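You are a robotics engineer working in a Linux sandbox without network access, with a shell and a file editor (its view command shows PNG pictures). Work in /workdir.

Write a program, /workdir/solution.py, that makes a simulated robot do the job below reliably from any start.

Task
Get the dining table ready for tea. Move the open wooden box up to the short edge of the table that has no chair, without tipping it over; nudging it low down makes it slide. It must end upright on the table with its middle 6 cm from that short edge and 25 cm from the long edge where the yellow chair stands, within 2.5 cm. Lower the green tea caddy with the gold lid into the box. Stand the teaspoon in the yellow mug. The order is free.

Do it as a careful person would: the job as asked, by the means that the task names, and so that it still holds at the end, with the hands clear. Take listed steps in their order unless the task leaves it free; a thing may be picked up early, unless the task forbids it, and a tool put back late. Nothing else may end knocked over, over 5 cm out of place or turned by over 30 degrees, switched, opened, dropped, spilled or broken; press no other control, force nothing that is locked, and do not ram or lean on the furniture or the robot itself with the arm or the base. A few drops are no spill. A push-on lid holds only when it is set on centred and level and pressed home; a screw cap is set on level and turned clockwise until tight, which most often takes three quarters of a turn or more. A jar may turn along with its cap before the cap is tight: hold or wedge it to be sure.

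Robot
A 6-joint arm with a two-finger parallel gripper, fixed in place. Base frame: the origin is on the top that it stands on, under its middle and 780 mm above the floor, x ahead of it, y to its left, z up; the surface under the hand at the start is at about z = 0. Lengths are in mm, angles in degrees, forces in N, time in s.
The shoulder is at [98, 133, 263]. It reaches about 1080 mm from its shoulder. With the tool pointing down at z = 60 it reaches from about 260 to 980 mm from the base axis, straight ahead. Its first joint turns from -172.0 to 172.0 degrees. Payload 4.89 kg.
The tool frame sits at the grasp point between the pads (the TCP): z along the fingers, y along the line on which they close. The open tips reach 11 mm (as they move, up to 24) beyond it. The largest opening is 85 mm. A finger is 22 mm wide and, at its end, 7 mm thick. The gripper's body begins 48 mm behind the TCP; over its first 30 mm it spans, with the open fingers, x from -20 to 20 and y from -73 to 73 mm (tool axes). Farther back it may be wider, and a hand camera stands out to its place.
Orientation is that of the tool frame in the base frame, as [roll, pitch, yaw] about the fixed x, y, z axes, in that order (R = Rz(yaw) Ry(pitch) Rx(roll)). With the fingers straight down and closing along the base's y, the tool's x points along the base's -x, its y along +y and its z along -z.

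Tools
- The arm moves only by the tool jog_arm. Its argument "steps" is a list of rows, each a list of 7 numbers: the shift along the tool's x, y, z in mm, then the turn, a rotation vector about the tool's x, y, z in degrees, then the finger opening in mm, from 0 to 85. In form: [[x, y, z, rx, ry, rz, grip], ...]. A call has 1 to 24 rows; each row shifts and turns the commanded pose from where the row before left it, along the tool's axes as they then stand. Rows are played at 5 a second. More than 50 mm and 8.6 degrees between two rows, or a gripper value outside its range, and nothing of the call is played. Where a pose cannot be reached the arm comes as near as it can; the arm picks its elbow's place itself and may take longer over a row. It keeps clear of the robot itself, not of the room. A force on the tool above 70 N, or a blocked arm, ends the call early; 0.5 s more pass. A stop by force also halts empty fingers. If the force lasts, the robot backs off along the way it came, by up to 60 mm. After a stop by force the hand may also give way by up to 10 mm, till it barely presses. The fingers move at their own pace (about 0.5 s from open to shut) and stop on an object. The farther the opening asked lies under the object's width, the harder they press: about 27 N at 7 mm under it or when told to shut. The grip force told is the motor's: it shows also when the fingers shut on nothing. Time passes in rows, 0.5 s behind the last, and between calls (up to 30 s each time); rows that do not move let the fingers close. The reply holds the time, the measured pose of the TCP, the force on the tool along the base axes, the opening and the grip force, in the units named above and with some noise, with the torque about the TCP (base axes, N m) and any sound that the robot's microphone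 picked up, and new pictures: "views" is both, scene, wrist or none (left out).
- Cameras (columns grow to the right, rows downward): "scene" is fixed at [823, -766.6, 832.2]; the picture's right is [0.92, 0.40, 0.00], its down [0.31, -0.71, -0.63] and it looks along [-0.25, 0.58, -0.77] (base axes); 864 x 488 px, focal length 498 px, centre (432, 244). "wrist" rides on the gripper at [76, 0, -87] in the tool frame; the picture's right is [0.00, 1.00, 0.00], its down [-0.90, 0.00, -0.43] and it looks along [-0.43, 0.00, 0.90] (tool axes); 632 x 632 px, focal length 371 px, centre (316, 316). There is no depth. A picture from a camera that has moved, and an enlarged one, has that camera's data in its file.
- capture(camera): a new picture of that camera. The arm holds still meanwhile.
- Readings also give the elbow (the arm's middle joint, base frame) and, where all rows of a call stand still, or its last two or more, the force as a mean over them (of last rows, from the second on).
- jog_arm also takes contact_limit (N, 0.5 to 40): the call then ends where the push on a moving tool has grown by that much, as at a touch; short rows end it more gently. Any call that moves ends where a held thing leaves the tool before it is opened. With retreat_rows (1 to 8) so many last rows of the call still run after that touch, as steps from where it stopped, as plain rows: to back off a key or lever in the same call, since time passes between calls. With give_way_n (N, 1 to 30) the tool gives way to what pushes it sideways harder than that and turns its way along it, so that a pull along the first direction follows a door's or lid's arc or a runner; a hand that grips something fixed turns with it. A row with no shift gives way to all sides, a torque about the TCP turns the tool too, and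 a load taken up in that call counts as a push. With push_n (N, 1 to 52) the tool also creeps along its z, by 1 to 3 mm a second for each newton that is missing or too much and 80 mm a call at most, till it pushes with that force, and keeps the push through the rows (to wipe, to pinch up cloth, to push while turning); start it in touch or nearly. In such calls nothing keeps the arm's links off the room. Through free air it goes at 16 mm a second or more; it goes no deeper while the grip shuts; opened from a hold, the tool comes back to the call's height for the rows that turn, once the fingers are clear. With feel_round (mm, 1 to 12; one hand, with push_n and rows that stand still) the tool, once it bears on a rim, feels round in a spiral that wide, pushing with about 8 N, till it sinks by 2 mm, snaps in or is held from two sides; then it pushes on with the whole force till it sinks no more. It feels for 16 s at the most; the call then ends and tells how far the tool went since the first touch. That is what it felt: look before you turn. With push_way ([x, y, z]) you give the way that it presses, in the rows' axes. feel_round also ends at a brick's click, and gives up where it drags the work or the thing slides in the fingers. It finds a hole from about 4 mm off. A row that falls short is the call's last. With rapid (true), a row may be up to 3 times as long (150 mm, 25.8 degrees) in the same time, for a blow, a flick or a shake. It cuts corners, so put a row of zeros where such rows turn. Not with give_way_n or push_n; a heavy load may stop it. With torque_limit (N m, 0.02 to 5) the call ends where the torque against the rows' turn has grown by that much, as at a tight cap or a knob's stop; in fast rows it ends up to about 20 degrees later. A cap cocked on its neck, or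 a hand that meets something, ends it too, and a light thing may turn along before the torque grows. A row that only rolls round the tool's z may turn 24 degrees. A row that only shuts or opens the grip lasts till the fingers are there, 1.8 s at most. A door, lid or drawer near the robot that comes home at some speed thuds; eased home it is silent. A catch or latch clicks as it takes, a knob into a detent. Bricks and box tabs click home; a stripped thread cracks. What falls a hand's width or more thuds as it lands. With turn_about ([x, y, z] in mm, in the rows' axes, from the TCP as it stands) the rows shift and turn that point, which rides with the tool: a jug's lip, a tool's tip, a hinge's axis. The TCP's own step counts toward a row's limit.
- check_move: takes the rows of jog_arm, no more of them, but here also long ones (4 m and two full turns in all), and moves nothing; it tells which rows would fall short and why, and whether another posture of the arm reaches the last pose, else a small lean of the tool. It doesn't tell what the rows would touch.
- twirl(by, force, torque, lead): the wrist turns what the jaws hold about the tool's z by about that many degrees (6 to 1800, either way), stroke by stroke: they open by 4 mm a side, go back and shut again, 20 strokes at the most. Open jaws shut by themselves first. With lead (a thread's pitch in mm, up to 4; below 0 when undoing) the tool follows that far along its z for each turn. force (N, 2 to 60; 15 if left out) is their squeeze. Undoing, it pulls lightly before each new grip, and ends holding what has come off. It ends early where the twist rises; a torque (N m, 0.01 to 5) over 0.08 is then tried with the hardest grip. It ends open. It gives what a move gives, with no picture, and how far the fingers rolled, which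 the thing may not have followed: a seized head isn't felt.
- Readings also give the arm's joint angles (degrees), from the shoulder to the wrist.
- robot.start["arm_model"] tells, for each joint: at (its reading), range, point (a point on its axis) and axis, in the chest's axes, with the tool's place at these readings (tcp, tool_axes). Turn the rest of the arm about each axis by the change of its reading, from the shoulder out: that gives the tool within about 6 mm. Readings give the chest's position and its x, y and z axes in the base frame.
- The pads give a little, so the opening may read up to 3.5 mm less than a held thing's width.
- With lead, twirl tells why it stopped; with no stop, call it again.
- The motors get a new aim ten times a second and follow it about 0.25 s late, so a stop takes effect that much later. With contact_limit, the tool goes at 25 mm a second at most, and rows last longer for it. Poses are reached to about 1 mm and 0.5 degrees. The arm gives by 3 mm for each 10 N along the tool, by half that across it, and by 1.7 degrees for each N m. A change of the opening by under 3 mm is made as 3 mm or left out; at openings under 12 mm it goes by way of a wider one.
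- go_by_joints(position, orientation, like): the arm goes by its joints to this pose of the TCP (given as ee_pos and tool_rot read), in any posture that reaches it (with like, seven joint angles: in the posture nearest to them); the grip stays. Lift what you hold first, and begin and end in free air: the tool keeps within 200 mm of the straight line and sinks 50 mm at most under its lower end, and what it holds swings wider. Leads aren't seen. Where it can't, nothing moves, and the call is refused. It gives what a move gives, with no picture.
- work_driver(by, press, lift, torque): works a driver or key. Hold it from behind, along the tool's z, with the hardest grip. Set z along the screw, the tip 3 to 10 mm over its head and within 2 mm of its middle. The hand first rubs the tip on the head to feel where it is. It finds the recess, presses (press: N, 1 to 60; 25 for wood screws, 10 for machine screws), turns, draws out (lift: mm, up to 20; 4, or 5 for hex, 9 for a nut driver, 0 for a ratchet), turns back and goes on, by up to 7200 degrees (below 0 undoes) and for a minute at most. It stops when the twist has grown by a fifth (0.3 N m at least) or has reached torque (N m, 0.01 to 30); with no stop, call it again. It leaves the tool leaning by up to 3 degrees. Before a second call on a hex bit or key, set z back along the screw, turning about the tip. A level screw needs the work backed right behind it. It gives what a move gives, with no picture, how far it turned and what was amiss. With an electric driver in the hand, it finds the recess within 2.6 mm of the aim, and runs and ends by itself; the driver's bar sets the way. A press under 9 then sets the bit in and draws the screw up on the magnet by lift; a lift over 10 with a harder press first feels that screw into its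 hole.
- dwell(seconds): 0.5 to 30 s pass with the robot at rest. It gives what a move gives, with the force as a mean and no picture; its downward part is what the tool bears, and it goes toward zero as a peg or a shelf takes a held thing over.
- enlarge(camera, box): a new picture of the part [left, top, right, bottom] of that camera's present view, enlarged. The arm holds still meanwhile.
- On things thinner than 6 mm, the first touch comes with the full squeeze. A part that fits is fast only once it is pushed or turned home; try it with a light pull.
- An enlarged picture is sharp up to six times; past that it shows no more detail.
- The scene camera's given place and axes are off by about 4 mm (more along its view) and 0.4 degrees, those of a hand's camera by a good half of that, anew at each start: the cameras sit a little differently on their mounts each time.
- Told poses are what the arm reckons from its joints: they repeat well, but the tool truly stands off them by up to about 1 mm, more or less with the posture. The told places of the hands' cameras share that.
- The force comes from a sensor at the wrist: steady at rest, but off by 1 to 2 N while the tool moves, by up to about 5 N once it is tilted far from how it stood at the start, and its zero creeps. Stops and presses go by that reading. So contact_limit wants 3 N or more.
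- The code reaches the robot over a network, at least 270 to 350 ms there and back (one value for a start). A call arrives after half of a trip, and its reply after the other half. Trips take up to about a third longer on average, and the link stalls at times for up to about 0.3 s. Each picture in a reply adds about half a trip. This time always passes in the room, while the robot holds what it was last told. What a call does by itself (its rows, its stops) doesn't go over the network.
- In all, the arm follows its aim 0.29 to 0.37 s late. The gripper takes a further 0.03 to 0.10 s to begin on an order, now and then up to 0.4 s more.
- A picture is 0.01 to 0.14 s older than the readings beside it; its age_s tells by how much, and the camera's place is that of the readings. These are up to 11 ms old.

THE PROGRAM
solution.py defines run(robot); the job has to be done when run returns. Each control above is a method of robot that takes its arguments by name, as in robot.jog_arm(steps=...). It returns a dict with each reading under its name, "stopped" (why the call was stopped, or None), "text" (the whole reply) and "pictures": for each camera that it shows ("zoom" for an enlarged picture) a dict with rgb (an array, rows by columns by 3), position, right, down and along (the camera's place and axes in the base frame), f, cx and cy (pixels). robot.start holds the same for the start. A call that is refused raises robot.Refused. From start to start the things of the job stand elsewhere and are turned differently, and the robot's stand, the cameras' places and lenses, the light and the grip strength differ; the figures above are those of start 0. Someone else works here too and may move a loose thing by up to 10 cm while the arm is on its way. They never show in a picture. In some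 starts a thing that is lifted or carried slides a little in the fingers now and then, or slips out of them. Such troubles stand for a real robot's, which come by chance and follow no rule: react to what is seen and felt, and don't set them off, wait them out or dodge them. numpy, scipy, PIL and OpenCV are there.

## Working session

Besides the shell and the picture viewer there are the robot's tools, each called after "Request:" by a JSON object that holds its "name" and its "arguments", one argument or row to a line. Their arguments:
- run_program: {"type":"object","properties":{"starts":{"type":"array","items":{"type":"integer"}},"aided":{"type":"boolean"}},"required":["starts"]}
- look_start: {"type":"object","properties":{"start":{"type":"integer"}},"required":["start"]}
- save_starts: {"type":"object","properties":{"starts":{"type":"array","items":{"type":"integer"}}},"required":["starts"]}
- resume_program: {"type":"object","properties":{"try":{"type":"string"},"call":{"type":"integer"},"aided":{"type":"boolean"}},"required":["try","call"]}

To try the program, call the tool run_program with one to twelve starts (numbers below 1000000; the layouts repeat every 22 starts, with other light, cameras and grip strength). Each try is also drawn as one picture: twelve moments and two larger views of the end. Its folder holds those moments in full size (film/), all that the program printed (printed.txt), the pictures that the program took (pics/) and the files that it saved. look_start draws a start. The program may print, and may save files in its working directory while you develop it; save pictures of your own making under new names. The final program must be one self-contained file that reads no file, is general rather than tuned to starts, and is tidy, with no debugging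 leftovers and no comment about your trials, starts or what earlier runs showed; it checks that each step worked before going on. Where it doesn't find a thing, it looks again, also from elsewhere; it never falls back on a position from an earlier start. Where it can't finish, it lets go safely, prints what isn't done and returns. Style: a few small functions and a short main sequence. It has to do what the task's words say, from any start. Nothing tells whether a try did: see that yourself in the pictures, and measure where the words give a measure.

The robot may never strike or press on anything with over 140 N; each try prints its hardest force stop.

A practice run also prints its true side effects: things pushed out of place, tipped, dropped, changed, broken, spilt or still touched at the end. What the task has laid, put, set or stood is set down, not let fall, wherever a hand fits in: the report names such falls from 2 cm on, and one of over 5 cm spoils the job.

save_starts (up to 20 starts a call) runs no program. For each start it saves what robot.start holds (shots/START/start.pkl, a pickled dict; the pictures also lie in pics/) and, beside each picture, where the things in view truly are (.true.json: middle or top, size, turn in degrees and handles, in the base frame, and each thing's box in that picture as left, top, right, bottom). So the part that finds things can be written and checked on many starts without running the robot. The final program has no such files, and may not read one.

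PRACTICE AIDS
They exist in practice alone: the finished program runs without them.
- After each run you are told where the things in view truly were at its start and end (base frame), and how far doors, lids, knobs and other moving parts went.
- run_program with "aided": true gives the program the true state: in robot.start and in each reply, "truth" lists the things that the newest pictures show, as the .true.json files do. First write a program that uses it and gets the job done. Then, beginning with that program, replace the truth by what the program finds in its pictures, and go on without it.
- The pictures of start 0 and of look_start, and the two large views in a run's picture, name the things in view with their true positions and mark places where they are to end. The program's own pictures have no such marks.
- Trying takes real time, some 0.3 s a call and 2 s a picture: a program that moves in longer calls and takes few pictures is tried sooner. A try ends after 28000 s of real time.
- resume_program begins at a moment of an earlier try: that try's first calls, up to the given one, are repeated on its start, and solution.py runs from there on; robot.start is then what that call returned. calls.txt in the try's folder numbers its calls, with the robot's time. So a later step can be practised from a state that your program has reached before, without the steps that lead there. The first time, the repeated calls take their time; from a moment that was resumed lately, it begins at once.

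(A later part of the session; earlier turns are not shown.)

```bash
cd /workdir && cat dev/c_task.py
```

```text
# ---------------------------------------------------------------- handling

def roomiest(arm, options, hover, things, purpose):
    """Of (pose, merit) options, the pose that best leaves room to come down to it."""
    rooms = [min(arm.room([raised(pose, height) for height in np.linspace(0, hover, 4)], things),
                 arm.off_body(pose)) for pose, _ in options]
    scores = [min(room, 20) + merit if room > 2 else -np.inf for room, (_, merit) in zip(rooms, options)]
    if max(scores) == -np.inf:
        raise NoRoom(f"there is no room to {purpose}")
    return options[np.argmax(scores)][0]


def free_spots(arm, eyes):
    """Points of the table near the hand, well off its edges, its things and the box's goal."""
    things = {**eyes.things, "goal": eyes.table.goal}
    spots = block((-300, -300, 0), (300, 300, 0), 50) + arm.pose.at * [1, 1, 0]
    return sorted(spots, key=lambda spot: 0.2 * gap(spot, arm.pose.at) - min(
        150, eyes.table.margin(spot) - 40, clearance(spot[None], things), gap(spot, arm.pivot) - 300))[:8]


def approach(arm, eyes, name, plan, hover, low=0):
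    """Come down to a pose planned on a thing, which may get moved meanwhile."""
    confirmed = 0
    for _ in range(6):
        arm.travel(raised(plan(arm, eyes), hover), eyes.things)
        if eyes.stayed(name, 15) or confirmed:
            pose = plan(arm, eyes)
            arm.travel(raised(pose, hover), eyes.things)
            if not arm.feel(raised(pose, low)) and (eyes.stayed(name, 7) or confirmed > 1):
                return pose
            arm.move(raised(pose, hover))
        before = eyes[name]
        eyes.inspect(name)
        confirmed = confirmed + 1 if gap(before.at, eyes[name].at) < 12 else 0
        if confirmed > 2:
            break
    raise Trouble(f"the way to the {name} is blocked")


def drag(arm, eyes, name):
    """Draw a lying thing that is hemmed in into the open, with the shut fingertips on top."""
    def plan(arm, eyes):
        top = eyes[name].at + bounds(eyes[name].shape)[1][2] * UP
        options = [(Pose(top - axes @ [aside, 0, tip_reach(0)], axes), -0.2 * abs(tilt) - abs(aside))
                   for heading in range(0, 360, 15) for tilt, aside in ((0, 0), (15, 6), (-15, -6))
                   for axes in [attitude(heading, tilt)]]
        return roomiest(arm, options, 110, eyes.others(name), f"drag the {name}")

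    def openness(shift):
        return min(clearance(points + shift, eyes.others(name)), eyes.table.margin(points + shift).min() + 40)

    arm.grip(0)
    pose = approach(arm, eyes, name, plan, 110, 10)
    if not arm.feel(raised(pose, -12), step=2):
        raise Trouble(f"the fingertips did not find the {name}")
    points = bulk(eyes[name])
    shift = max((70 * way(angle) for angle in range(0, 360, 15)),
                key=lambda shift: 3 * openness(shift / 3) + openness(shift))
    arm.play(arm.path([arm.pose, Pose(arm.pose.at + shift, pose.axes)], 6), push_n=4)
    arm.move(arm.at_height(arm.pose, 160))
    eyes.inspect(name)


def reach_for(arm, eyes, name, opening, plan, hover, low=0):
    """Come down to a lying thing with open fingers; where there is no room, make some first."""
    arm.grip(opening)
    if not attempt(plan, arm, eyes):
        drag(arm, eyes, name)
        arm.grip(opening)
    return approach(arm, eyes, name, plan, hover, low)


def take(arm, eyes, name, opening, widths):
    """Shut the fingers on a thing, which centres it between them, and make sure of the grip."""
    arm.grip(opening)
    if not widths[0] < arm.width < widths[1]:
        raise Trouble(f"the fingers did not get the {name}")
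    place, (at, axes) = eyes.things.pop(name), arm.pose
    yaw = place.yaw + wrap(bearing(axes[:, 1]) - place.yaw, 90)
    fit = Pose((place.at - at) @ axes * [1, 0, 1], axes.T @ turn("z", yaw))
    arm.held = Held(name, place.shape, arm.width, fit, arm.pose)


def lift(arm, eyes, height):
    """Lift what is held a little, and bring it away from the table's edge, where a slip would lose it."""
    def is_free(end):
        room = arm.room(arm.path([low, end, raised(end, 100)], 25), eyes.things)
        return room > min(20, arm.room([low], eyes.things) - 1) and arm.off_body(end) > 2

    low = raised(arm.pose, height)
    spots = free_spots(arm, eyes) if eyes.table.margin(low.at) < 170 else []
    ends = [Pose(spot + low.at[2] * UP, low.axes) for spot in spots]
    arm.move(low, next(filter(is_free, ends), low), step=15)


def set_down(arm, depth, force=4):
    """Lower what is held until it stands."""
    if not arm.feel(raised(arm.pose, -depth), force=force, step=3):
        raise Trouble(f"the {arm.held.name} did not come to stand")


def release(arm, opening):
    arm.grip(opening)
    clear = backed(arm.pose, 60)
    arm.move(clear, arm.at_height(clear, clear.at[2] + 50), step=20)


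def put_back(arm, eyes):
    arm.travel(raised(arm.held.origin, 120), eyes.things)
    arm.feel(raised(arm.held.origin, -5), step=5)


def let_go(arm, eyes):
    """Set what is held down on the table, or else right below, and raise the open hand."""
    if arm.held:
        landed = attempt(land_caddy if arm.held.shape.state == "shut" else put_back, arm, eyes)
        if arm.held and not landed:
            arm.feel(raised(arm.pose, -arm.pose.at[2]))
    arm.grip(min(OPEN, max(arm.opening, arm.width + 20)))
    arm.move(arm.at_height(arm.pose, 240))


# ---------------------------------------------------------------- the spoon

def plan_spoon_grip(arm, eyes):
    """A pinch near the handle's end, tilted toward the bowl as far as there is room."""
    spoon = eyes["spoon"]
    hold = spoon.at - (SPOON_LENGTH / 2 - SPOON_HOLD) * way(spoon.yaw)
    options = [(Pose(hold - axes @ PAD_CORNER, axes), 0.5 * tilt - 0.7 * abs(askew))
               for tilt, askew in product((30, 20, 10, 0), (0, 6, -6, 12, -12))
               for axes in [attitude(spoon.yaw + askew, tilt)]]
    return roomiest(arm, options, 120, eyes.others("spoon"), "pinch the spoon")


def plan_spoon_stand(arm, eyes):
    """The pose that stands the held spoon on the mug's floor, leaning as it will stay."""
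    mug, options = eyes["mug"], []
    for aside in range(-120, 121, 20):
        heading = bearing(arm.pivot - mug.at) + aside
        pose = arm.holding([SPOON_LENGTH / 2, 0, 5], mug.at + 12 * way(heading) + MUG_FLOOR * UP,
                           turn("z", heading) @ turn("y", 90 - SPOON_LEAN))
        options.append((pose, -0.05 * abs(aside)))
    return roomiest(arm, options, OVER_MUG, eyes.others("mug"), "stand the spoon in the mug")


def pick_spoon(arm, eyes):
    """Find the table with the fingertips on both sides of the handle, and pinch it."""
    pose = reach_for(arm, eyes, "spoon", SPOON_OPENING, plan_spoon_grip, 110, 14)
    if not arm.feel(raised(pose, -6), step=2) or arm.pose.at[2] > pose.at[2] + 9:
        raise Trouble("the fingertips did not find the table")
    arm.move(raised(arm.pose, 1))
    take(arm, eyes, "spoon", 0, (4, 18))
    eyes.spoon_was_taken = True
    lift(arm, eyes, 40)


def stand_spoon(arm, eyes):
    """Take the spoon by its handle and set it down in the mug, bowl first."""
    eyes.inspect("mug")
    if spoon_stands(eyes):
        return
    pick_spoon(arm, eyes)
    approach(arm, eyes, "mug", plan_spoon_stand, OVER_MUG, 30)
    set_down(arm, 50, force=3)
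    eyes.things["spoon"] = eyes["mug"]._replace(shape=STOOD_SPOON)
    release(arm, SPOON_OPENING)
    eyes.inspect("mug")


# ---------------------------------------------------------------- the caddy

def upright_poses(arm, at, yaw):
    """The two poses with the fingers down and closing across a yaw, the less wound one favoured."""
    poses = [Pose(at, attitude(heading)) for heading in (yaw, yaw + 180)]
    return [(pose, -0.01 * abs(arm.posture(pose)[1])) for pose in poses]


def plan_caddy_grip(arm, eyes):
    """The pose that takes the caddy by the two sides that have neither tab nor hinge."""
    options = upright_poses(arm, eyes["caddy"].at + CADDY_HOLD * UP, eyes["caddy"].yaw)
    return roomiest(arm, options, OVER_BOX, eyes.others("caddy"), "take the caddy")


def plan_caddy_drop(arm, eyes):
    """The pose that stands the caddy amid the box, the fingers toward its ends."""
    options = upright_poses(arm, eyes["box"].at + (CADDY_HOLD + BOX_WALL) * UP, eyes["box"].yaw + 90)
    return roomiest(arm, options, OVER_BOX, eyes.others("box", "caddy"), "lower the caddy into the box")


def lift_caddy(arm, eyes):
    """Raise the held caddy over the height of the box, and make sure that it sits as it was taken."""
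    eyes.lid_in_doubt, as_taken = True, eyes.lid_in_hand()
    lift(arm, eyes, 15)
    arm.move(raised(arm.pose, OVER_BOX - 15), step=15)
    eyes.look()
    if eyes.lid_in_hand() < 0.75 * as_taken:
        raise Trouble("the caddy's lid has sunk between the fingers")


def lower_caddy(arm, eyes):
    """Lower the caddy into the box until it stands on the box's floor."""
    eyes.inspect("box")
    mend_caddy(arm, eyes)
    if caddy_is_in(eyes):
        return
    arm.grip(OPEN)
    plan_caddy_drop(arm, eyes)
    arm.feel(approach(arm, eyes, "caddy", plan_caddy_grip, 70, 6), step=2)
    take(arm, eyes, "caddy", CADDY_GRIP, (68, 80))
    lift_caddy(arm, eyes)
    approach(arm, eyes, "box", plan_caddy_drop, OVER_BOX, 35)
    set_down(arm, 45, force=5)
    eyes.lid_in_doubt = arm.pose.at[2] > CADDY_HOLD + BOX_WALL + 15
    eyes.things["caddy"] = Place(eyes["box"].at, eyes["box"].yaw + 90, CADDY)
    release(arm, OPEN)
    eyes.inspect("caddy")


def land_caddy(arm, eyes):
    """Touch down a caddy that may hang by its lid, and draw its hinge back until it stands."""
    arm.held = arm.held._replace(shape=HANGING_CADDY)
    back = -way(bearing(arm.pose.axes @ arm.held.fit.axes[:, 0]))
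    options = [(Pose(spot - 40 * back + 150 * UP, arm.pose.axes), -rank)
               for rank, spot in enumerate(free_spots(arm, eyes))]
    pose = roomiest(arm, options, 60, eyes.things, "set the caddy down")
    arm.travel(raised(pose, 60), eyes.things)
    set_down(arm, 150, force=3)
    at, axes = arm.pose
    arm.feel(*[Pose(at + drawn * back - drawn ** 2 / 240 * UP, axes) for drawn in (20, 40, 60)], force=8)


def plan_fallen_grip(arm, eyes):
    """A grip on the lying caddy's body, the hand leaning toward the lid."""
    caddy = eyes["caddy"]
    at = caddy.at + 5 * way(caddy.yaw) + 63 * UP
    options = [(Pose(at, attitude(caddy.yaw, -35)), 5), (Pose(at, attitude(caddy.yaw + 180, 35)), 0)]
    return roomiest(arm, options, 65, eyes.others("caddy"), "take the fallen caddy")


def right_caddy(arm, eyes):
    """Lift a fallen caddy, turn its lid up and set it down."""
    reach_for(arm, eyes, "caddy", OPEN, plan_fallen_grip, 65)
    take(arm, eyes, "caddy", CADDY_GRIP, (66, 80))
    lift(arm, eyes, 50)
    options = [(arm.holding(FOOT, spot, turn("z", yaw) @ turn("y", -90)), -rank)
               for rank, spot in enumerate(free_spots(arm, eyes)) for yaw in range(0, 360, 30)]
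    pose = roomiest(arm, options, 110, eyes.things, "stand the caddy up")
    spot = pose.at + pose.axes @ (arm.held.fit.at + arm.held.fit.axes @ FOOT)
    arm.travel(raised(pose, 40), eyes.things)
    set_down(arm, 55)
    eyes.things["caddy"] = Place(spot, 0, CADDY)
    release(arm, OPEN)


def shut_caddy(arm, eyes):
    """Sweep an open lid shut from behind its hinge, and press it home."""
    caddy = eyes["caddy"]
    hinge = caddy.at + turn("z", caddy.yaw) @ HINGE + BOX_WALL * caddy_is_in(eyes) * UP
    axes = attitude(bearing(arm.pivot - caddy.at))
    stops = [Pose(hinge + ahead * way(caddy.yaw) + (up + tip_reach(0)) * UP, axes)
             for ahead, up in ((-75, 95), (-75, 55), (20, 55), (42, 35), (52, 15), (52, -5))]
    arm.grip(0)
    arm.travel(stops[0], eyes.things)
    arm.feel(*stops[1:], force=7, step=4)
    eyes.lid_in_doubt = arm.pose.at[2] > stops[-2].at[2]
    arm.move(arm.at_height(arm.pose, 220))


def mend_caddy(arm, eyes):
    """Make sure that the caddy stands with its lid shut; after a slip it may not."""
    for _ in range(4):
        eyes.inspect("caddy")
        if caddy_is_shut(eyes):
            return
        (right_caddy if eyes.state("caddy") == "fallen" else shut_caddy)(arm, eyes)
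    raise Trouble("the caddy does not stand with its lid shut")


# ---------------------------------------------------------------- the box

def box_track(box, goal, side):
    """The box's places on a gentle curve that ends level with the goal, or at it."""
    most = abs((goal.at - box.at) @ way(box.yaw + side)) / 8
    twist = np.clip(wrap(goal.yaw - box.yaw, 180), -most, most)
    ahead = turn("z", box.yaw + side + twist / 2)
    length = max(1, (goal.at - box.at) @ way(box.yaw + side + twist))
    swerve = np.clip((goal.at - box.at) @ ahead[:, 1] / length, -length / 2400, length / 2400)
    track = []
    for part in np.linspace(0, 1, 12):
        bow = part * (1 - part)
        aside = swerve * part ** 2 * (3 - 2 * part) - np.radians(twist) * bow / 2
        track.append(Place(box.at + length * ahead @ [part, aside, 0],
                           box.yaw + twist * part + np.degrees(6 * swerve * bow), BOX))
    return track


def pushing(box, side, lean, opening, back=0):
    """The pose with the fingertips low on a wall of the box, or so far back from it.

    Open fingers push on the rear wall; shut ones reach into the box and push on its front wall.
    """
    half = (BOX_WIDTH if side % 180 else BOX_LENGTH) / 2
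    depth, height = (half, 12) if opening else (BOX_WALL - half, 24 + 1.1 * abs(lean))
    axes = attitude(box.yaw + side + 180, -15, lean)
    tips = axes @ [-11, 0, tip_reach(opening)] * [1, 1, 0]
    lowest = (hand_points(opening) @ axes[2]).min()
    return Pose(box.at - (depth + back) * way(box.yaw + side) - tips + (height - lowest) * UP, axes)


def rate_push(arm, box, goal, side, things):
    """A push on one wall: its merit (< 0: no room), its poses, and the box's new place."""
    track, options = box_track(box, goal, side), []
    swept = np.vstack([bulk(place) for place in track])
    for lean in (0, 15, -15, 30, -30) if arm.opening else (0, 8, -8, 15, -15):
        poses = [pushing(box, side, lean, arm.opening, 14)]
        poses += [pushing(place, side, lean, arm.opening) for place in track]
        room = arm.room(poses + [raised(poses[0], 60), raised(poses[0], 110), raised(poses[-1], 110)], things)
        options.append((min(room, clearance(swept, things), 20) - 0.2 * abs(lean), poses, track[-1]))
    return max(options, key=lambda option: option[0])


def bystanders(eyes):
    return eyes.others("box", "caddy" if caddy_is_in(eyes) else None)


def choose_side(arm, eyes):
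    """The way of the first of the one or two pushes that take the box to its goal."""
    box, goal, things = eyes["box"], eyes.table.goal, bystanders(eyes)
    misses = {side: (goal.at - box.at) @ way(box.yaw + side) for side in (0, 180, 90, 270)}
    sides = [side for side, miss in misses.items() if miss >= min(5, max(misses.values()))]
    options = []
    for rank, side in enumerate(sides):
        merit, _, after = rate_push(arm, box, goal, side, things)
        rest = [rate_push(arm, after, goal, other, things)[0] for other in sides
                if other != side and gap(after.at, goal.at) > 5]
        if merit > 0:
            options.append((min([merit, *rest]) - 5 * rank, box.yaw + side))
    if not options:
        raise NoRoom("there is no room to push the box")
    return max(options)[1]


def plan_push(arm, eyes, heading):
    """The poses of a push that moves the box toward a heading, and the box's new place."""
    box = eyes["box"]
    side = 90 * round((heading - box.yaw) / 90)
    merit, poses, after = rate_push(arm, box, eyes.table.goal, side, bystanders(eyes))
    if merit < -5:
        raise Trouble("there is no longer room for the push")
    return poses, after


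def slide_box(arm, eyes):
    """Nudge the box low down, along and then toward the short edge; from inside if need be."""
    for _ in range(6):
        eyes.inspect("box")
        if box_is_there(eyes, 6):
            return
        arm.grip(PUSH_OPENING)
        if not caddy_is_in(eyes) and not attempt(choose_side, arm, eyes):
            arm.grip(0)
        heading = choose_side(arm, eyes)
        approach(arm, eyes, "box", lambda arm, eyes: plan_push(arm, eyes, heading)[0][0], 110)
        poses, after = plan_push(arm, eyes, heading)
        if arm.feel(*poses[1:], force=15, step=15):
            raise Trouble("the box met something")
        clear = Pose(arm.pose.at + 14 * way(bearing(arm.pose.axes[:, 0])), arm.pose.axes)
        arm.move(clear, arm.at_height(clear, clear.at[2] + 110), step=25)
        if caddy_is_in(eyes):
            eyes.things["caddy"] = eyes["caddy"]._replace(at=after.at)
        eyes.things["box"] = after


# ---------------------------------------------------------------- the job

def spoon_stands(eyes):
    return eyes.state("spoon") == "stood"


def caddy_is_in(eyes):
    both_seen = {"caddy", "box"} <= eyes.things.keys()
    return both_seen and clearance(eyes["caddy"].at[None], {"box": eyes["box"]}) < -25


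def caddy_is_shut(eyes):
    return eyes.state("caddy") == "shut" and not eyes.lid_in_doubt


def caddy_is_done(eyes):
    return caddy_is_in(eyes) and caddy_is_shut(eyes)


def box_is_there(eyes, tolerance=14):
    return "box" in eyes.things and gap(eyes["box"].at, eyes.table.goal.at) < tolerance


STEPS = [("stand the teaspoon in the mug", stand_spoon, spoon_stands),
         ("lower the caddy into the box", lower_caddy, caddy_is_done),
         ("move the box to the table's edge", slide_box, box_is_there)]


def attempt(step, *arguments):
    """Run a step; tell whether it went through."""
    try:
        step(*arguments)
    except Trouble as trouble:
        print(f"Trouble: {trouble}.")
        return False
    return True


def persist(step, is_done, arm, eyes):
    """Try a step while there is a chance; after each trouble let go and take stock."""
    for _ in range(4):
        try:
            if not is_done(eyes):
                step(arm, eyes)
        except Trouble as trouble:
            print(f"Trouble: {trouble}.")
            attempt(let_go, arm, eyes)
            attempt(eyes.survey)
            if isinstance(trouble, NoRoom) or not eyes.found_all():
                return


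def run(robot):
    arm = Arm(robot)
    eyes = Eyes(robot, arm)
    attempt(eyes.survey)
    for lap in range(4):
        for _, step, is_done in STEPS:
            persist(step, is_done, arm, eyes)
        if not attempt(eyes.review):
            attempt(eyes.survey)
        undone = [words for words, _, is_done in STEPS if not is_done(eyes)]
        if not undone or (lap > 0 and not eyes.found_all()):
            break
    print("Not done: " + "; ".join(undone) if undone else "The table is ready for tea.")
```

```bash
cd /workdir && cat dev/a_geom.py
```

```text
"""Get the table ready for tea: spoon into the mug, caddy into the box, box to the edge.

Lengths are in mm and angles in degrees. Places lie on the table top, z = 0.
"""
from collections import namedtuple
from copy import copy
from functools import lru_cache
from itertools import product

import cv2
import numpy as np
from scipy.optimize import minimize
from scipy.spatial.transform import Rotation

UP = np.array([0.0, 0.0, 1.0])
QUARTERS = (0, 90, 180, 270)
FROM_SHORT_EDGE, FROM_LONG_EDGE = 56, 258   # the aim: 60 and 250 are asked, within 25

BOX_LENGTH, BOX_WIDTH, BOX_HEIGHT, BOX_WALL = 200, 110, 85, 6
CADDY_WIDTH, LID_WIDTH, CADDY_HEIGHT = 72, 75.4, 102
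HINGE = np.array([-38.0, 0, 96])        # of the caddy's lid, whose tab points along x
FOOT = np.array([-51.0, 0, 37])         # the bottom of a fallen caddy, whose lid points along x
MUG_RADIUS, MUG_HEIGHT, MUG_FLOOR = 39, 92, 4
SPOON_LENGTH = 134

OPEN, PUSH_OPENING, SPOON_OPENING, CADDY_GRIP = 85, 60, 32, 60
OVER_MUG, OVER_BOX = MUG_HEIGHT + 25, BOX_HEIGHT + 20
SPOON_HOLD = 22                         # from the handle's end
SPOON_LEAN = 20                         # from upright, as it is set into the mug
PAD_CORNER = np.array([-11.0, 0, 23])   # the fingertips' rear corner, in tool axes
CADDY_HOLD = 71                         # so deep that the fingertips get the body, not just the lid

Pose = namedtuple("Pose", "at axes")
# How a thing looks in one state: convex parts, each with a paint, the hindmost first.
Shape = namedtuple("Shape", "state parts")
# A thing's middle, and the way of its length, its lid, its handle or its bowl.
Place = namedtuple("Place", "at yaw shape", defaults=[None])
# A thing in the fingers: its pose in tool axes, and the tool's pose where it was taken.
Held = namedtuple("Held", "name shape width fit origin")


class Trouble(Exception):
    """A step did not go as planned."""


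class NoRoom(Trouble):
    """A step cannot be done while the things stand as they do."""


# ---------------------------------------------------------------- geometry

def turn(axis, angle):
    return Rotation.from_euler(axis, angle, degrees=True).as_matrix()


def wrap(angle, period=360):
    return (angle + period / 2) % period - period / 2


def way(angle):
    return np.array([np.cos(np.radians(angle)), np.sin(np.radians(angle)), 0.0])


def bearing(vector):
    return np.degrees(np.arctan2(vector[1], vector[0]))


def gap(a, b):
    return np.linalg.norm((a - b)[..., :2], axis=-1)


def attitude(heading, tilt=0, lean=0):
    """Fingers down, camera toward heading; tilt swings them to the camera, lean sideways."""
    return turn("z", heading) @ np.diag([1.0, -1, -1]) @ turn("x", lean) @ turn("y", tilt)


def raised(pose, height):
    return Pose(pose.at + height * UP, pose.axes)


def backed(pose, distance):
    return Pose(pose.at - distance * pose.axes[:, 2], pose.axes)


def placed(parts, at, axes):
    return [(paint, at + points @ axes.T) for paint, points in parts]


def parts_at(place):
    return placed(place.shape.parts, place.at, turn("z", place.yaw))


def bounds(shape):
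    points = np.vstack([points for _, points in shape.parts])
    return points.min(axis=0), points.max(axis=0)


def block(low, high, spacing=1000):
    """Points of a cuboid: its corners, or a grid of the given spacing."""
    counts = np.ceil(np.abs(np.subtract(high, low)) / spacing).astype(int) + 1
    return np.array(list(product(*map(np.linspace, low, high, counts))))


def bulk(place):
    """Points that fill the cuboid around a thing."""
    return place.at + block(*bounds(place.shape), 25) @ turn("z", place.yaw).T


def tip_reach(opening):
    return np.interp(opening, [0, 32, 55, 72, 85], [24, 23, 20, 16, 11])


def finger_blocks(opening, spacing=1000):
    """Cuboids that enclose the fingers and the palm, in tool axes."""
    half, tip = opening / 2, tip_reach(opening)
    finger = [block((-11, half, tip - 22), (11, half + 8, tip), spacing),
              block((-13, half, tip - 32), (13, half + 18, tip - 22), spacing),
              block((-19, half, -48), (19, half + 30, tip - 32), spacing),
              block((-20, 0, -78), (20, 50 + 0.55 * half, -48), spacing)]
    return finger + [part * [1, -1, 1] for part in finger]


@lru_cache(maxsize=None)
def hand_points(opening):
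    """Points that fill the gripper and its camera, in tool axes."""
    return np.vstack([*finger_blocks(opening, 14),
                      block((-28, -40, -200), (28, 40, -78), 25),
                      block((-40, -25, -200), (40, 25, -78), 25),
                      block((-56, -16, -115), (-32, 16, -79), 16),
                      block((40, -13, -115), (98, 13, -81), 16)])


def clearance(points, things):
    """The least distance from the points to the cuboids around the things; < 0: inside."""
    least = 1000.0
    for place in things.values():
        low, high = bounds(place.shape)
        local = (points - place.at) @ turn("z", place.yaw)
        beyond = np.maximum((low - local) - 1000 * UP, local - high)
        apart = np.linalg.norm(np.maximum(beyond, 0), axis=1) + np.minimum(beyond.max(axis=1), 0)
        least = min(least, apart.min())
    return least


# ---------------------------------------------------------------- the arm

class Arm:
    """Moves the tool between poses of the base frame and knows what it can reach."""

    def __init__(self, robot):
        self.robot, self.state, self.opening, self.held = robot, robot.start, OPEN, None
        model = robot.start["arm_model"]
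        points = np.array(model["point"]) + robot.start["chest position"]
        across = np.array(model["axis"][1])
        links = np.linalg.norm(np.cross(np.diff(points, axis=0), across), axis=1)
        tool = np.array(model["tcp"]) + robot.start["chest position"]
        centre = points[6] + (points[5] - points[6]) @ model["axis"][6] * np.array(model["axis"][6])
        self.pivot = points[0]
        self.offset = (centre - self.pivot) @ across
        self.stretch = links[2] + links[3]
        self.wrist = np.linalg.norm(centre - points[5])
        self.hand = np.linalg.norm(tool - centre)

    @property
    def pose(self):
        axes = Rotation.from_euler("xyz", self.state["tool_rot"], degrees=True).as_matrix()
        return Pose(np.array(self.state["ee_pos"]), axes)

    @property
    def width(self):
        return self.state["grip_width"]

    def load(self):
        """Points that fill what is held, in tool axes."""
        if not self.held:
            return np.empty((0, 3))
        return self.held.fit.at + block(*bounds(self.held.shape), 20) @ self.held.fit.axes.T

    def holding(self, point, at, axes):
        """The tool's pose that gives the held thing these axes, with this point of it there."""
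        tool = axes @ self.held.fit.axes.T
        return Pose(at - axes @ point - tool @ self.held.fit.at, tool)

    def posture(self, pose):
        """The first and last joint's angles, the spare stretch, and the wrist's housings."""
        x, _, z = pose.axes.T
        centre = pose.at - self.hand * z
        swing = bearing(centre - self.pivot) - np.degrees(
            np.arcsin(min(1, self.offset / gap(centre, self.pivot))))
        across = way(swing + 90)
        link = np.cross(z, across) / np.linalg.norm(np.cross(z, across))
        knee = centre - self.wrist * link
        roll = np.degrees(np.arctan2(np.cross(x, link) @ z, -link @ x))
        spare = self.stretch - np.linalg.norm(knee - self.offset * across - self.pivot)
        housings = np.array([centre, knee, knee - 70 * across, knee - 140 * across])
        return swing, roll, spare, housings

    def leeway(self, pose):
        """How far a pose is from the limits of the arm's stretch and of its last two joints."""
        swing, roll, spare, _ = self.posture(pose)
        bend = np.degrees(np.arcsin(abs(pose.axes[:, 2] @ way(swing + 90))))
        return min(spare - 7, 2 * (171 - abs(roll)), 2 * (66 - bend))

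    def off_body(self, pose):
        """How far a low pose is from those in which the arm would meet the robot's body."""
        swing, _, _, housings = self.posture(pose)
        radii = gap(housings, self.pivot)
        off_stand = np.maximum(radii - 360, housings[:, 2] - 190).min()
        return min(5 * (104 - abs(swing)), radii[0] - 285, off_stand)

    def room(self, poses, things):
        """How far hand, wrist and load stay off the things at these poses; < 0: no way."""
        leeway = min(map(self.leeway, poses))
        points = np.vstack([hand_points(self.opening), self.load()])
        hand = np.vstack([pose.at + points @ pose.axes.T for pose in poses])
        housings = np.vstack([self.posture(pose)[3] for pose in poses])
        return min(5 * leeway, clearance(hand, things), clearance(housings, things) - 55,
                   housings[:, 2].min() - 55)

    def unwound(self, pose):
        """Radius, bearing, height, swing from upright, and heading as the wrist winds it."""
        axis = np.cross(pose.axes[:, 2], UP)
        sine = np.linalg.norm(axis)
        swing = axis / max(sine, 1e-9) * np.arctan2(sine, -pose.axes[2, 2])
        heading = bearing(Rotation.from_rotvec(-swing).apply(pose.axes[:, 0]))
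        first, roll, _, _ = self.posture(pose)
        wound = first + 180 - roll
        return np.r_[gap(pose.at, self.pivot), bearing(pose.at - self.pivot), pose.at[2],
                     swing, wound + wrap(heading - wound)]

    def around(self, radius, angle, height):
        return self.pivot * [1, 1, 0] + radius * way(angle) + height * UP

    def path(self, stops, step=45):
        """Poses from stop to stop, on arcs around the base, near enough to each other to be rows."""
        poses, states = list(stops[:1]), np.array([self.unwound(stop) for stop in stops])
        for first, last in zip(states, states[1:]):
            change = last - first
            length = np.linalg.norm(change[:3] * [1, np.radians(max(first[0], last[0])), 1])
            angle = np.degrees(np.linalg.norm(change[3:6])) + abs(change[6])
            poses += [Pose(self.around(*state[:3]),
                           Rotation.from_rotvec(state[3:6]).as_matrix() @ attitude(state[6]))
                      for state in np.linspace(first, last, int(max(length / step, angle / 8)) + 2)[1:]]
        return poses

    def play(self, poses, **options):
        """Send the poses as rows; tell whether the robot stopped them."""
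        rows = [[*(a.axes.T @ (b.at - a.at)),
                 *Rotation.from_matrix(a.axes.T @ b.axes).as_rotvec(degrees=True), self.opening]
                for a, b in zip(poses, poses[1:] + poses[-1:])]
        for first in range(0, len(rows), 24):
            steps = np.array(rows[first:first + 24], float).tolist()
            try:
                self.state = self.robot.jog_arm(steps=steps, **options)
            except self.robot.Refused as refusal:
                raise Trouble(f"a move was refused ({refusal})") from refusal
            if self.held and self.width < self.held.width - 4:
                name, self.held = self.held.name, None
                raise Trouble(f"the {name} slipped out of the fingers")
            if self.state["stopped"]:
                return True
        return False

    def move(self, *stops, step=45):
        """Go through free air by way of these poses."""
        if self.play(self.path([self.pose, *stops], min(step, 25 if self.held else 45))):
            raise Trouble(f"the arm was stopped ({self.state['stopped']})")
        if np.linalg.norm(self.pose.at - stops[-1].at) > 8:
            raise Trouble("the arm fell short of its aim")

    def feel(self, *stops, force=4, step=8):
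        """Go slowly by way of these poses; tell whether the tool met something."""
        return self.play(self.path([self.pose, *stops], step), contact_limit=force)

    def at_height(self, pose, height):
        """The pose raised to a height, and drawn in toward the base if it takes that."""
        inward = way(bearing(self.pivot - pose.at))
        top = raised(pose, max(0, height - pose.at[2]))
        options = [Pose(top.at + back * inward, pose.axes) for back in range(0, 100, 5)]
        return next((option for option in options if self.leeway(option) > -2), top)

    def travel(self, end, things):
        """Go up, across and down to a pose, no higher than it takes to clear the things."""
        best = None
        for height in range(0, 400, 20):
            tops = [self.at_height(pose, height) for pose in (self.pose, end)]
            room = self.room(self.path(tops, 25), things)
            if best is None or room > best[0] + 1:
                best = room, tops
            if room >= 18:
                break
        if best[0] < -15:
            raise Trouble("there is no free way for the arm")
        self.move(*best[1], end)

    def grip(self, opening):
        if opening > self.opening:
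            self.held = None
        if opening != self.opening:
            self.opening = opening
            self.play([self.pose] * 2)
```

```bash
cd /workdir && cat dev/b_sight.py
```

```text
# ---------------------------------------------------------------- pictures

TABLE, WOOD, GOLD, GREEN, BLUE, PALE, GREY = range(7)

# How much each of these colours speaks for or against a kind of surface.
PAINTS = {"wood": (-2, 1, 0.4, 0.2, -1, 0.7, -0.3),
          "gold": (-1, -0.5, 1, -0.5, -1, 0.4, 0.1),
          "tilted gold": (-0.7, 0.4, 0.8, -0.7, -1, 0.4, 0),
          "green": (-1, -0.3, 0.2, 1, -1, 0.2, 0),
          "glaze": (-1, -0.3, 1, -1, -1, 0.8, 0.2),
          "china": (-1, 0, 0.4, -1, -1, 1, 1),
          "steel": (-1, 0, 0.7, 0, -1, 1, 1),
          "not steel": (0, 0, -0.7, 0, 0, -1, -1),
          "any": (0, 0, 0, 0, 0, 0, 0)}


def oval(length, width, height, ahead=0):
    return np.array([way(angle) * [length, width, 0] + [ahead, 0, height] for angle in range(0, 360, 20)])


def tin(width, low, high):
    """A square block with rounded corners."""
    return np.array([(width / 2 - 6) * np.sign(way(angle)) + 6 * way(angle) + height * UP
                     for angle in range(15, 360, 30) for height in (low, high)])


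def open_caddy(angle):
    axes, lid = turn("y", -angle), [("tilted gold", CADDY.parts[-1][1])]
    return Shape("open", CADDY.parts[:1] + placed(lid, HINGE - axes @ HINGE, axes))


def swung_caddy(angle):
    axes = turn("y", angle)
    return placed(CADDY.parts[:1], HINGE - axes @ HINGE, axes) + CADDY.parts[1:]


def fallen_caddy(order):
    parts = [CADDY.parts[0], ("tilted gold", CADDY.parts[-1][1])]
    return Shape("fallen", placed(parts[::order], FOOT, turn("y", 90)))


BOX = Shape("upright", [("wood", block((-BOX_LENGTH / 2, -BOX_WIDTH / 2, 0),
                                       (BOX_LENGTH / 2, BOX_WIDTH / 2, BOX_HEIGHT)))])
MUG = Shape("upright", [("glaze", block((36, -6, 68), (66, 6, 78))),
                        ("glaze", block((64, -6, 36), (74, 6, 70))),
                        ("glaze", np.vstack([oval(36, 36, 2), oval(MUG_RADIUS, MUG_RADIUS, MUG_HEIGHT)])),
                        ("china", oval(35, 35, MUG_HEIGHT))])
CADDY = Shape("shut", [("green", tin(CADDY_WIDTH, 0, 92)),
                       ("gold", block((36, -11.5, 94), (45, 11.5, 97))),
                       ("gold", tin(LID_WIDTH, 92, CADDY_HEIGHT - 1))])
HANGING_CADDY = Shape("hanging", [("any", block((-110, -38, -100), (45, 38, CADDY_HEIGHT)))])
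SPOON = Shape("lying", [("not steel", np.vstack([block((-73, -12, 2), (-72, 12, 2)), oval(28, 21, 6, 46)])),
                        ("steel", np.array([[-67, -5.5, 2], [-67, 5.5, 2], [26, 3.2, 11], [26, -3.2, 11]])),
                        ("steel", oval(21, 13.5, 7, 46))])
STOOD_SPOON = Shape("stood", [("any", oval(55, 55, 130))])
CADDIES = [CADDY, *map(open_caddy, (35, 55, 80, 105)), fallen_caddy(1), fallen_caddy(-1)]
SHAPES = {"box": [BOX], "caddy": CADDIES, "mug": [MUG], "spoon": [SPOON]}
LEAST_FIT = {"box": 0.4, "caddy": 0.4, "mug": 0.25, "spoon": 0.4}
LOOKALIKES = {"box": [], "caddy": ["box"], "mug": ["box", "caddy"], "spoon": ["box", "caddy", "mug"]}


def hsv(rgb, white):
    balanced = cv2.GaussianBlur(np.float32(rgb / white / 255), (3, 3), 0.6)
    return cv2.split(cv2.cvtColor(balanced, cv2.COLOR_RGB2HSV))


def calibrate(pictures, pose):
    """The grey floor's colour, the table's saturation, and how far aside the camera truly sits."""
    rgb = np.vstack([picture["rgb"][::4, ::4] for picture in pictures])
    high, low = rgb.max(axis=2), rgb.min(axis=2)
    white = np.median(rgb[(low > 70) & (high < 250) & (low > 0.72 * high)], axis=0)
    white /= white.mean()
    hue, saturation, _ = hsv(rgb, white)
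    vivid = np.median(saturation[(hue < 28) & (saturation > 0.35)])

    last = pictures[-1]
    right, down, depth = np.array([last["right"], last["down"], last["along"]]) @ (pose.at - last["position"])
    row = int(last["cy"] + last["f"] * down / depth)
    brightest = np.max([picture["rgb"][row - 35:row + 55].max(axis=2) for picture in pictures], axis=0)
    fingers = brightest < 0.62 * np.median(brightest)
    mirror = max(range(-40, 41), key=lambda shift: (fingers & np.roll(fingers[:, ::-1], shift, axis=1)).sum())
    return white, vivid, np.clip(right - mirror / 2 * depth / last["f"], -4, 4)


class View:
    """A wrist picture, sorted by colour; where the fingers are it has none."""

    def __init__(self, picture, pose, opening, calibration):
        white, vivid, aside = calibration
        self.eye = picture["position"] + aside * np.array(picture["right"])
        lens = [[picture["f"], 0, picture["cx"] - 0.5], [0, picture["f"], picture["cy"] - 0.5], [0, 0, 1]]
        self.matrix = np.array(lens) @ [picture["right"], picture["down"], picture["along"]]
        hue, saturation, value = hsv(picture["rgb"], white)
        hues = [24, 33, 38, 44, 60, 80, 170, 200, 300, 330]
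        order = np.array([TABLE, WOOD, WOOD, GOLD, GOLD, GREEN, GREEN, BLUE, BLUE, TABLE])
        saturation *= value / (value + 0.03) / vivid
        strong, tinted = (np.interp(saturation, ramp, [0, 1]) for ramp in ([0.45, 0.65], [0.15, 0.3]))
        shares = np.array([np.interp(hue, hues, order == colour) for colour in range(PALE)])
        pale = (tinted - strong) * (shares[WOOD] + shares[GOLD])
        self.colours = np.float32([*(strong * shares), pale, 1 - strong - pale])
        self.hide(pose.at + part @ pose.axes.T for part in finger_blocks(opening))
        brightness = cv2.GaussianBlur(np.log(np.float32(picture["rgb"]) + 50), (0, 0), 1.5)
        self.edges = np.hypot(*np.gradient(brightness, axis=(0, 1))).mean(axis=2)

    def hide(self, solids, colour=None):
        """Take one colour or all out of the picture where these solids are in the way."""
        mask = np.zeros(self.colours.shape[1:], np.uint8)
        for points in solids:
            fill(mask, self.pixels(points), 1)
        self.colours[... if colour is None else colour] *= 1 - cv2.dilate(mask, np.ones((9, 9)))

    def pixels(self, points):
        seen = (points - self.eye) @ self.matrix.T
        return seen[:, :2] / np.maximum(seen[:, 2:], 5)

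    def ground(self, pixels, height):
        rays = np.c_[pixels, np.ones(len(pixels))] @ np.linalg.inv(self.matrix).T
        return self.eye + rays * (height - self.eye[2]) / np.minimum(rays[:, 2:], -1e-6)

    def sample(self, image, points):
        """What an image of this view holds toward these points."""
        column, row = np.round(self.pixels(points)).astype(int).T
        inside = (column >= 0) & (column < image.shape[-1]) & (row >= 0) & (row < image.shape[-2])
        return image[..., row * inside, column * inside] * inside

    def match(self, parts):
        """How many pixels speak for these painted parts, and how many could."""
        outlines = [self.pixels(points) for _, points in parts]
        corners, size = np.vstack(outlines), self.colours.shape[:0:-1]
        left, top = np.clip(corners.min(axis=0), 0, size).astype(int)
        right, bottom = np.clip(corners.max(axis=0) + 2, 0, size).astype(int)
        if left == right or top == bottom:
            return np.zeros(2)
        labels = np.full((bottom - top, right - left), len(parts), np.uint8)
        for label, outline in enumerate(outlines):
            fill(labels, outline - [left, top], label)
        masks = np.float32(labels.ravel() == np.arange(len(parts))[:, None])
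        counts = masks @ self.colours[:, top:bottom, left:right].reshape(len(self.colours), -1).T
        paints = np.array([PAINTS[paint] for paint, _ in parts])
        return np.array([(counts * paints).sum(), counts.sum(axis=1) @ paints.max(axis=1)])

    def over(self, table, height):
        """This view without the pixels that nothing so high on the table could cover."""
        shape = self.colours.shape[1:]
        pixels = np.argwhere(np.ones(shape))[:, ::-1]
        margins = [table.margin(self.ground(pixels, z)) for z in (0, height)]
        view = copy(self)
        view.colours = self.colours * (np.maximum(*margins) > max(12 - height / 3, -14)).reshape(shape)
        return view

    def patches(self, paint, height):
        """The middles and long ways of the larger patches of a paint."""
        mask = np.uint8(np.tensordot(PAINTS[paint], self.colours, 1) > 0.35)
        _, labels, sizes, _ = cv2.connectedComponentsWithStats(cv2.medianBlur(mask, 3))
        places = []
        for label in 1 + np.argsort(-sizes[1:, cv2.CC_STAT_AREA])[:8]:
            if sizes[label, cv2.CC_STAT_AREA] > 60:
                points = self.ground(np.argwhere(labels == label)[:, ::-1], height)
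                middle, _, angle = cv2.minAreaRect(np.float32(points[:, :2]))
                places.append(Place(np.r_[middle, 0], angle))
        return places


def fill(image, outline, value):
    hull = cv2.convexHull(np.int32(np.clip(outline, -5000, 5000) * 16))
    cv2.fillConvexPoly(image, hull, value, shift=4)


def agreement(views, place):
    """How many pixels speak for a thing at this place, and how many could."""
    parts = parts_at(place)
    return sum(view.match(parts) for view in views)


def share(count, possible):
    return count / (possible + 100)


def likeliest(views, places):
    return max(places, key=lambda place: agreement(views, place)[0], default=None)


def polish(views, start, step, stiffness=0, bar=0):
    """The best place near a given one; each mm off costs the stiffness, each pixel the bar."""
    def shifted(change):
        return Place(start.at + change * [1, 1, 0], start.yaw + change[2], start.shape)

    def cost(change):
        return stiffness * np.linalg.norm(change) + agreement(views, shifted(change)) @ [-1, bar]

    options = {"initial_simplex": step * np.eye(4, 3, -1), "xatol": step / 20, "fatol": np.inf}
    return shifted(minimize(cost, np.zeros(3), method="Nelder-Mead", options=options).x)


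def roam(views, place, reach):
    """The likeliest of the places at any yaw on a coarse grid around a given one."""
    shifts = block((-reach, -reach, 0), (reach, reach, 0), 20)
    return likeliest(views, [Place(place.at + shift, place.yaw + angle, place.shape)
                             for shift in shifts for angle in range(0, 360, 30)])


def support(views, place):
    """The agreement with a place that each view may see a little off, as the camera's pose errs."""
    near = [place._replace(at=place.at + shift) for shift in block((-6, -6, 0), (6, 6, 0), 3)]
    return sum(agreement([view], likeliest([view], near)) for view in views)


def find(name, views, table, hints=()):
    """Where and how a thing stands on the table; None if nothing in the pictures fits it."""
    def best_of(places):
        return max((place for place in places if table.margin(place.at) > 25),
                   key=lambda place: support(views, place)[0], default=None)

    shapes, places = SHAPES[name], []
    views = [view.over(table, max(bounds(shape)[1][2] for shape in shapes)) for view in views]
    heights = {paint: points[:, 2].mean() for paint, points in shapes[0].parts if paint != "not steel"}
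    patches = [patch for view in views for paint, height in heights.items()
               for patch in view.patches(paint, height) if table.margin(patch.at) > 0]
    for shape in shapes:
        starts = [roam(views, start._replace(shape=shape), 0) for start in [*hints, *patches]]
        starts.sort(key=lambda start: -agreement(views, start)[0])
        if rough := best_of(polish(views, start, 8) for start in starts[:36 // len(shapes)]):
            rough = best_of([rough, polish(views, roam(views, rough, 40), 8)])
            places += [polish(views, rough._replace(yaw=rough.yaw + quarter), 4) for quarter in QUARTERS]
    best = best_of(places)
    return best if best and share(*support(views, best)) > LEAST_FIT[name] else None


class Table:
    """The table's end that has no chair: its edges, and where the box is to stand."""

    def __init__(self, views, pivot):
        points = block((-1300, -1300, 0), (1300, 1300, 0), 5) + pivot * [1, 1, 0]
        colours = sum(view.sample(view.colours, points) for view in views)
        seen = colours.sum(axis=0) > 0.5
        points, colours = points[seen], colours[:, seen] / colours[:, seen].sum(axis=0)
        votes = colours[TABLE] - colours[BLUE] - colours[GREY]
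        middle = np.median(points[votes > 0.5], axis=0)
        yaw = max(np.arange(0, 90, 2.0), key=lambda yaw: self.edges(points[::7], votes[::7], middle, yaw)[0])
        yaw = max(yaw + np.arange(-2, 2, 0.2), key=lambda yaw: self.edges(points, votes, middle, yaw)[0])
        _, self.ways, self.limits = self.edges(points, votes, middle, yaw)
        beyond = points @ self.ways.T - self.limits
        strips = (beyond > 20) & (beyond < 350) & (np.roll(beyond, 1, 1) < 0) & (np.roll(beyond, -1, 1) < 0)
        yellow, blue = (colours[[GOLD, BLUE]] @ strips) / (strips.sum(axis=0) + 1)
        free = np.argmin(np.where(strips.sum(axis=0) > 3000, yellow + blue, 2))
        chair = max((free + 1) % 4, (free - 1) % 4, key=lambda side: yellow[side])
        self.goal = Place((self.limits[free] - FROM_SHORT_EDGE) * self.ways[free]
                          + (self.limits[chair] - FROM_LONG_EDGE) * self.ways[chair],
                          bearing(self.ways[chair]), BOX)

    @staticmethod
    def edges(points, votes, middle, yaw):
        """The rectangle of this yaw that holds the most votes: their sum, and its sides."""
        ways = np.array([way(yaw + quarter) for quarter in QUARTERS])
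        spans, limits = (points - middle) @ ways.T, np.full(4, 250)
        for side in 2 * [0, 1, 2, 3]:
            within = np.delete(spans < limits, side, axis=1).all(axis=1) & (spans[:, side] > 0)
            limits[side] = np.bincount(spans[within, side].astype(int), votes[within]).cumsum().argmax() + 1
        return votes[(spans < limits).all(axis=1)].sum(), ways, limits + ways @ middle

    def margin(self, points):
        """How far inside the table's edges the points lie."""
        return (self.limits - points @ self.ways.T).min(axis=-1)
```

```bash
cd /workdir && cat dev/b_eyes.py; ls runs/056_start6019/pics | wc -l; ls runs/056_start6019/film
```

```text
def floor_pattern(view, mug):
    """How sharp the edges on the mug's floor are; that of an empty mug is plain."""
    floor = np.vstack([oval(radius, radius, MUG_FLOOR) for radius in range(4, 19)]) + mug.at
    seen = gap(view.ground(view.pixels(floor), MUG_HEIGHT), mug.at) < 27
    return np.percentile(view.sample(view.edges, floor[seen]), 90) if seen.any() else 0


def spoon_has_slid(view, pose):
    """Tell whether the held spoon's bowl fails to show as an outline near where it should be."""
    edges, bowl = cv2.dilate(view.edges, np.ones((7, 7))), placed(SPOON.parts, *pose)[-1][1]
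    shifts = block((-4, -4, -4), (4, 4, 4), 2)
    return max(np.percentile(view.sample(edges, bowl + shift), 30) for shift in shifts) < 0.025


def caddy_has_slid(view, pose):
    """Tell whether the held caddy does not show as it was taken, but lower or hanging by its lid."""
    here, lower = (view.match(placed(CADDY.parts, *raised(pose, -drop))) for drop in (0, 30))
    swung = max(view.match(placed(swung_caddy(angle), *pose))[0] for angle in (12, 30))
    return share(*here) < max(share(*lower), 0.3) or swung > here[0] + 2500


class Eyes:
    """Looks with the wrist camera and keeps the places of the things."""

    def __init__(self, robot, arm):
        self.robot, self.arm = robot, arm
        self.things, self.calibration, self.table = {}, None, None
        self.spoon_was_taken = False    # from then on it may be in the mug
        self.lid_in_doubt = False       # a slip can leave the caddy's lid ajar by less than shows

    def __getitem__(self, name):
        if name not in self.things:
            raise Trouble(f"the {name} is nowhere to be seen")
        return self.things[name]

    def state(self, name):
        return self[name].shape.state if name in self.things else None

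    def others(self, *names):
        return {name: place for name, place in self.things.items() if name not in names}

    def found_all(self):
        return self.things.keys() == SHAPES.keys()

    def shoot(self):
        return self.robot.capture(camera="wrist")["pictures"]["wrist"], self.arm.pose, self.arm.width

    def look(self):
        """A new view, without what is held; up in the air that must still sit as it was taken."""
        view, held = View(*self.shoot(), self.calibration), self.arm.held
        if held:
            at, axes = self.arm.pose
            pose = Pose(at + axes @ held.fit.at, axes @ held.fit.axes)
            parts = placed(held.shape.parts, *pose)
            has_slid = spoon_has_slid if held.name == "spoon" else caddy_has_slid
            if parts[0][1][:, 2].min() > BOX_HEIGHT and has_slid(view, pose):
                raise Trouble(f"the {held.name} has slid in the fingers")
            view.hide(points for paint, points in parts if paint != "not steel")
        return view

    def look_down(self, at, aside):
        """A view from close above a point, so far to one side of it."""
        headings = bearing(self.arm.pivot - at) + np.array([0, 45, -45, 90, -90, 135, -135])
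        poses = [Pose(at - ahead * way(heading) + aside * way(heading + 90) + 260 * UP, attitude(heading))
                 for ahead in (30, -20, -70, -140) for heading in headings]
        self.arm.travel(next((pose for pose in poses if self.arm.leeway(pose) > 5), poses[-7]), self.things)
        return self.look()

    def lid_in_hand(self):
        """How much shows gold where the lid of a well held caddy is."""
        view, (at, axes) = View(*self.shoot(), self.calibration), self.arm.pose
        lid = block((-6, -36, 0), (30, 36, 0), 2) + [0, 0, CADDY_HOLD - CADDY_HEIGHT]
        return view.sample(view.colours[GOLD], at + lid @ axes.T).mean()

    def seek(self, name, views):
        """Find a thing beside those that could be taken for it, and keep its place."""
        colour = WOOD if name == "caddy" else None      # the caddy may stand in the box
        for view, other in product(views, self.things.keys() & LOOKALIKES[name]):
            view.hide([points for _, points in parts_at(self[other])], colour)
        place = find(name, views, self.table, [self[name]] if name in self.things else [])
        if place:
            self.things[name] = place
        return place

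    def sweep(self, radius, height, bearings):
        """Views from an arc high over the table."""
        shots = []
        for angle in bearings[::1 if bearing(self.arm.pose.at) < 0 else -1]:
            self.arm.travel(Pose(self.arm.around(radius, angle, height), attitude(angle + 180)), self.things)
            shots.append(self.shoot())
        self.calibration = self.calibration or calibrate([shot[0] for shot in shots], self.arm.pose)
        return [View(*shot, self.calibration) for shot in shots]

    def survey(self):
        """Find the table and the things on it; for what is missing, look again from elsewhere."""
        self.things = {}
        self.arm.grip(OPEN)
        for radius, height, widest, count in ((560, 520, 70, 5), (700, 420, 70, 7), (460, 440, 70, 6)):
            views = self.sweep(radius, height, np.linspace(-widest, widest, count))
            self.table = self.table or Table(views, self.arm.pivot)
            for name in SHAPES:
                if name not in self.things:
                    self.seek(name, views)
            if "mug" in self.things and self.spoon_was_taken:
                self.inspect("mug")
            if self.found_all():
                return

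    def inspect(self, name):
        """Find a thing anew from close above it; from aside if the hand's load or a glare hides it."""
        for aside in (100, -100) if self.arm.held else (0, 100, -100):
            view = self.look_down(self[name].at, aside)
            if place := self.seek(name, [view]):
                break
        else:
            raise Trouble(f"the {name} is not where it was")
        if name == "mug" and self.spoon_was_taken and not self.arm.held:
            if floor_pattern(view, place) > 0.042:
                self.things["spoon"] = place._replace(shape=STOOD_SPOON)
            elif self.state("spoon") == "stood":
                del self.things["spoon"]

    def review(self):
        """Look closely at the mug, the caddy and the box once more."""
        for name in ("mug", "caddy", "box"):
            self.inspect(name)

    def stayed(self, name, tolerance):
        """Tell whether a thing has stayed, as far as the hand sees it, and correct its place."""
        last = self[name]
        views = [self.look().over(self.table, bounds(last.shape)[1][2])]
        count, possible = agreement(views, last)
        if possible < 1500:
            return True
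        place = polish(views, last, 5, 0.004 * abs(count), max(0, 0.6 * count / possible))
        if share(*agreement(views, place)) < 0.2 or gap(place.at, last.at) > tolerance:
            return False
        if name != "box":       # from the side, its shaded walls can pass for the table
            self.things[name] = place
        return True
210
00_0s.png
01_43s.png
02_73s.png
03_109s.png
04_137s.png
05_186s.png
06_235s.png
07_310s.png
08_390s.png
09_493s.png
10_613s.png
11_749s.png
```

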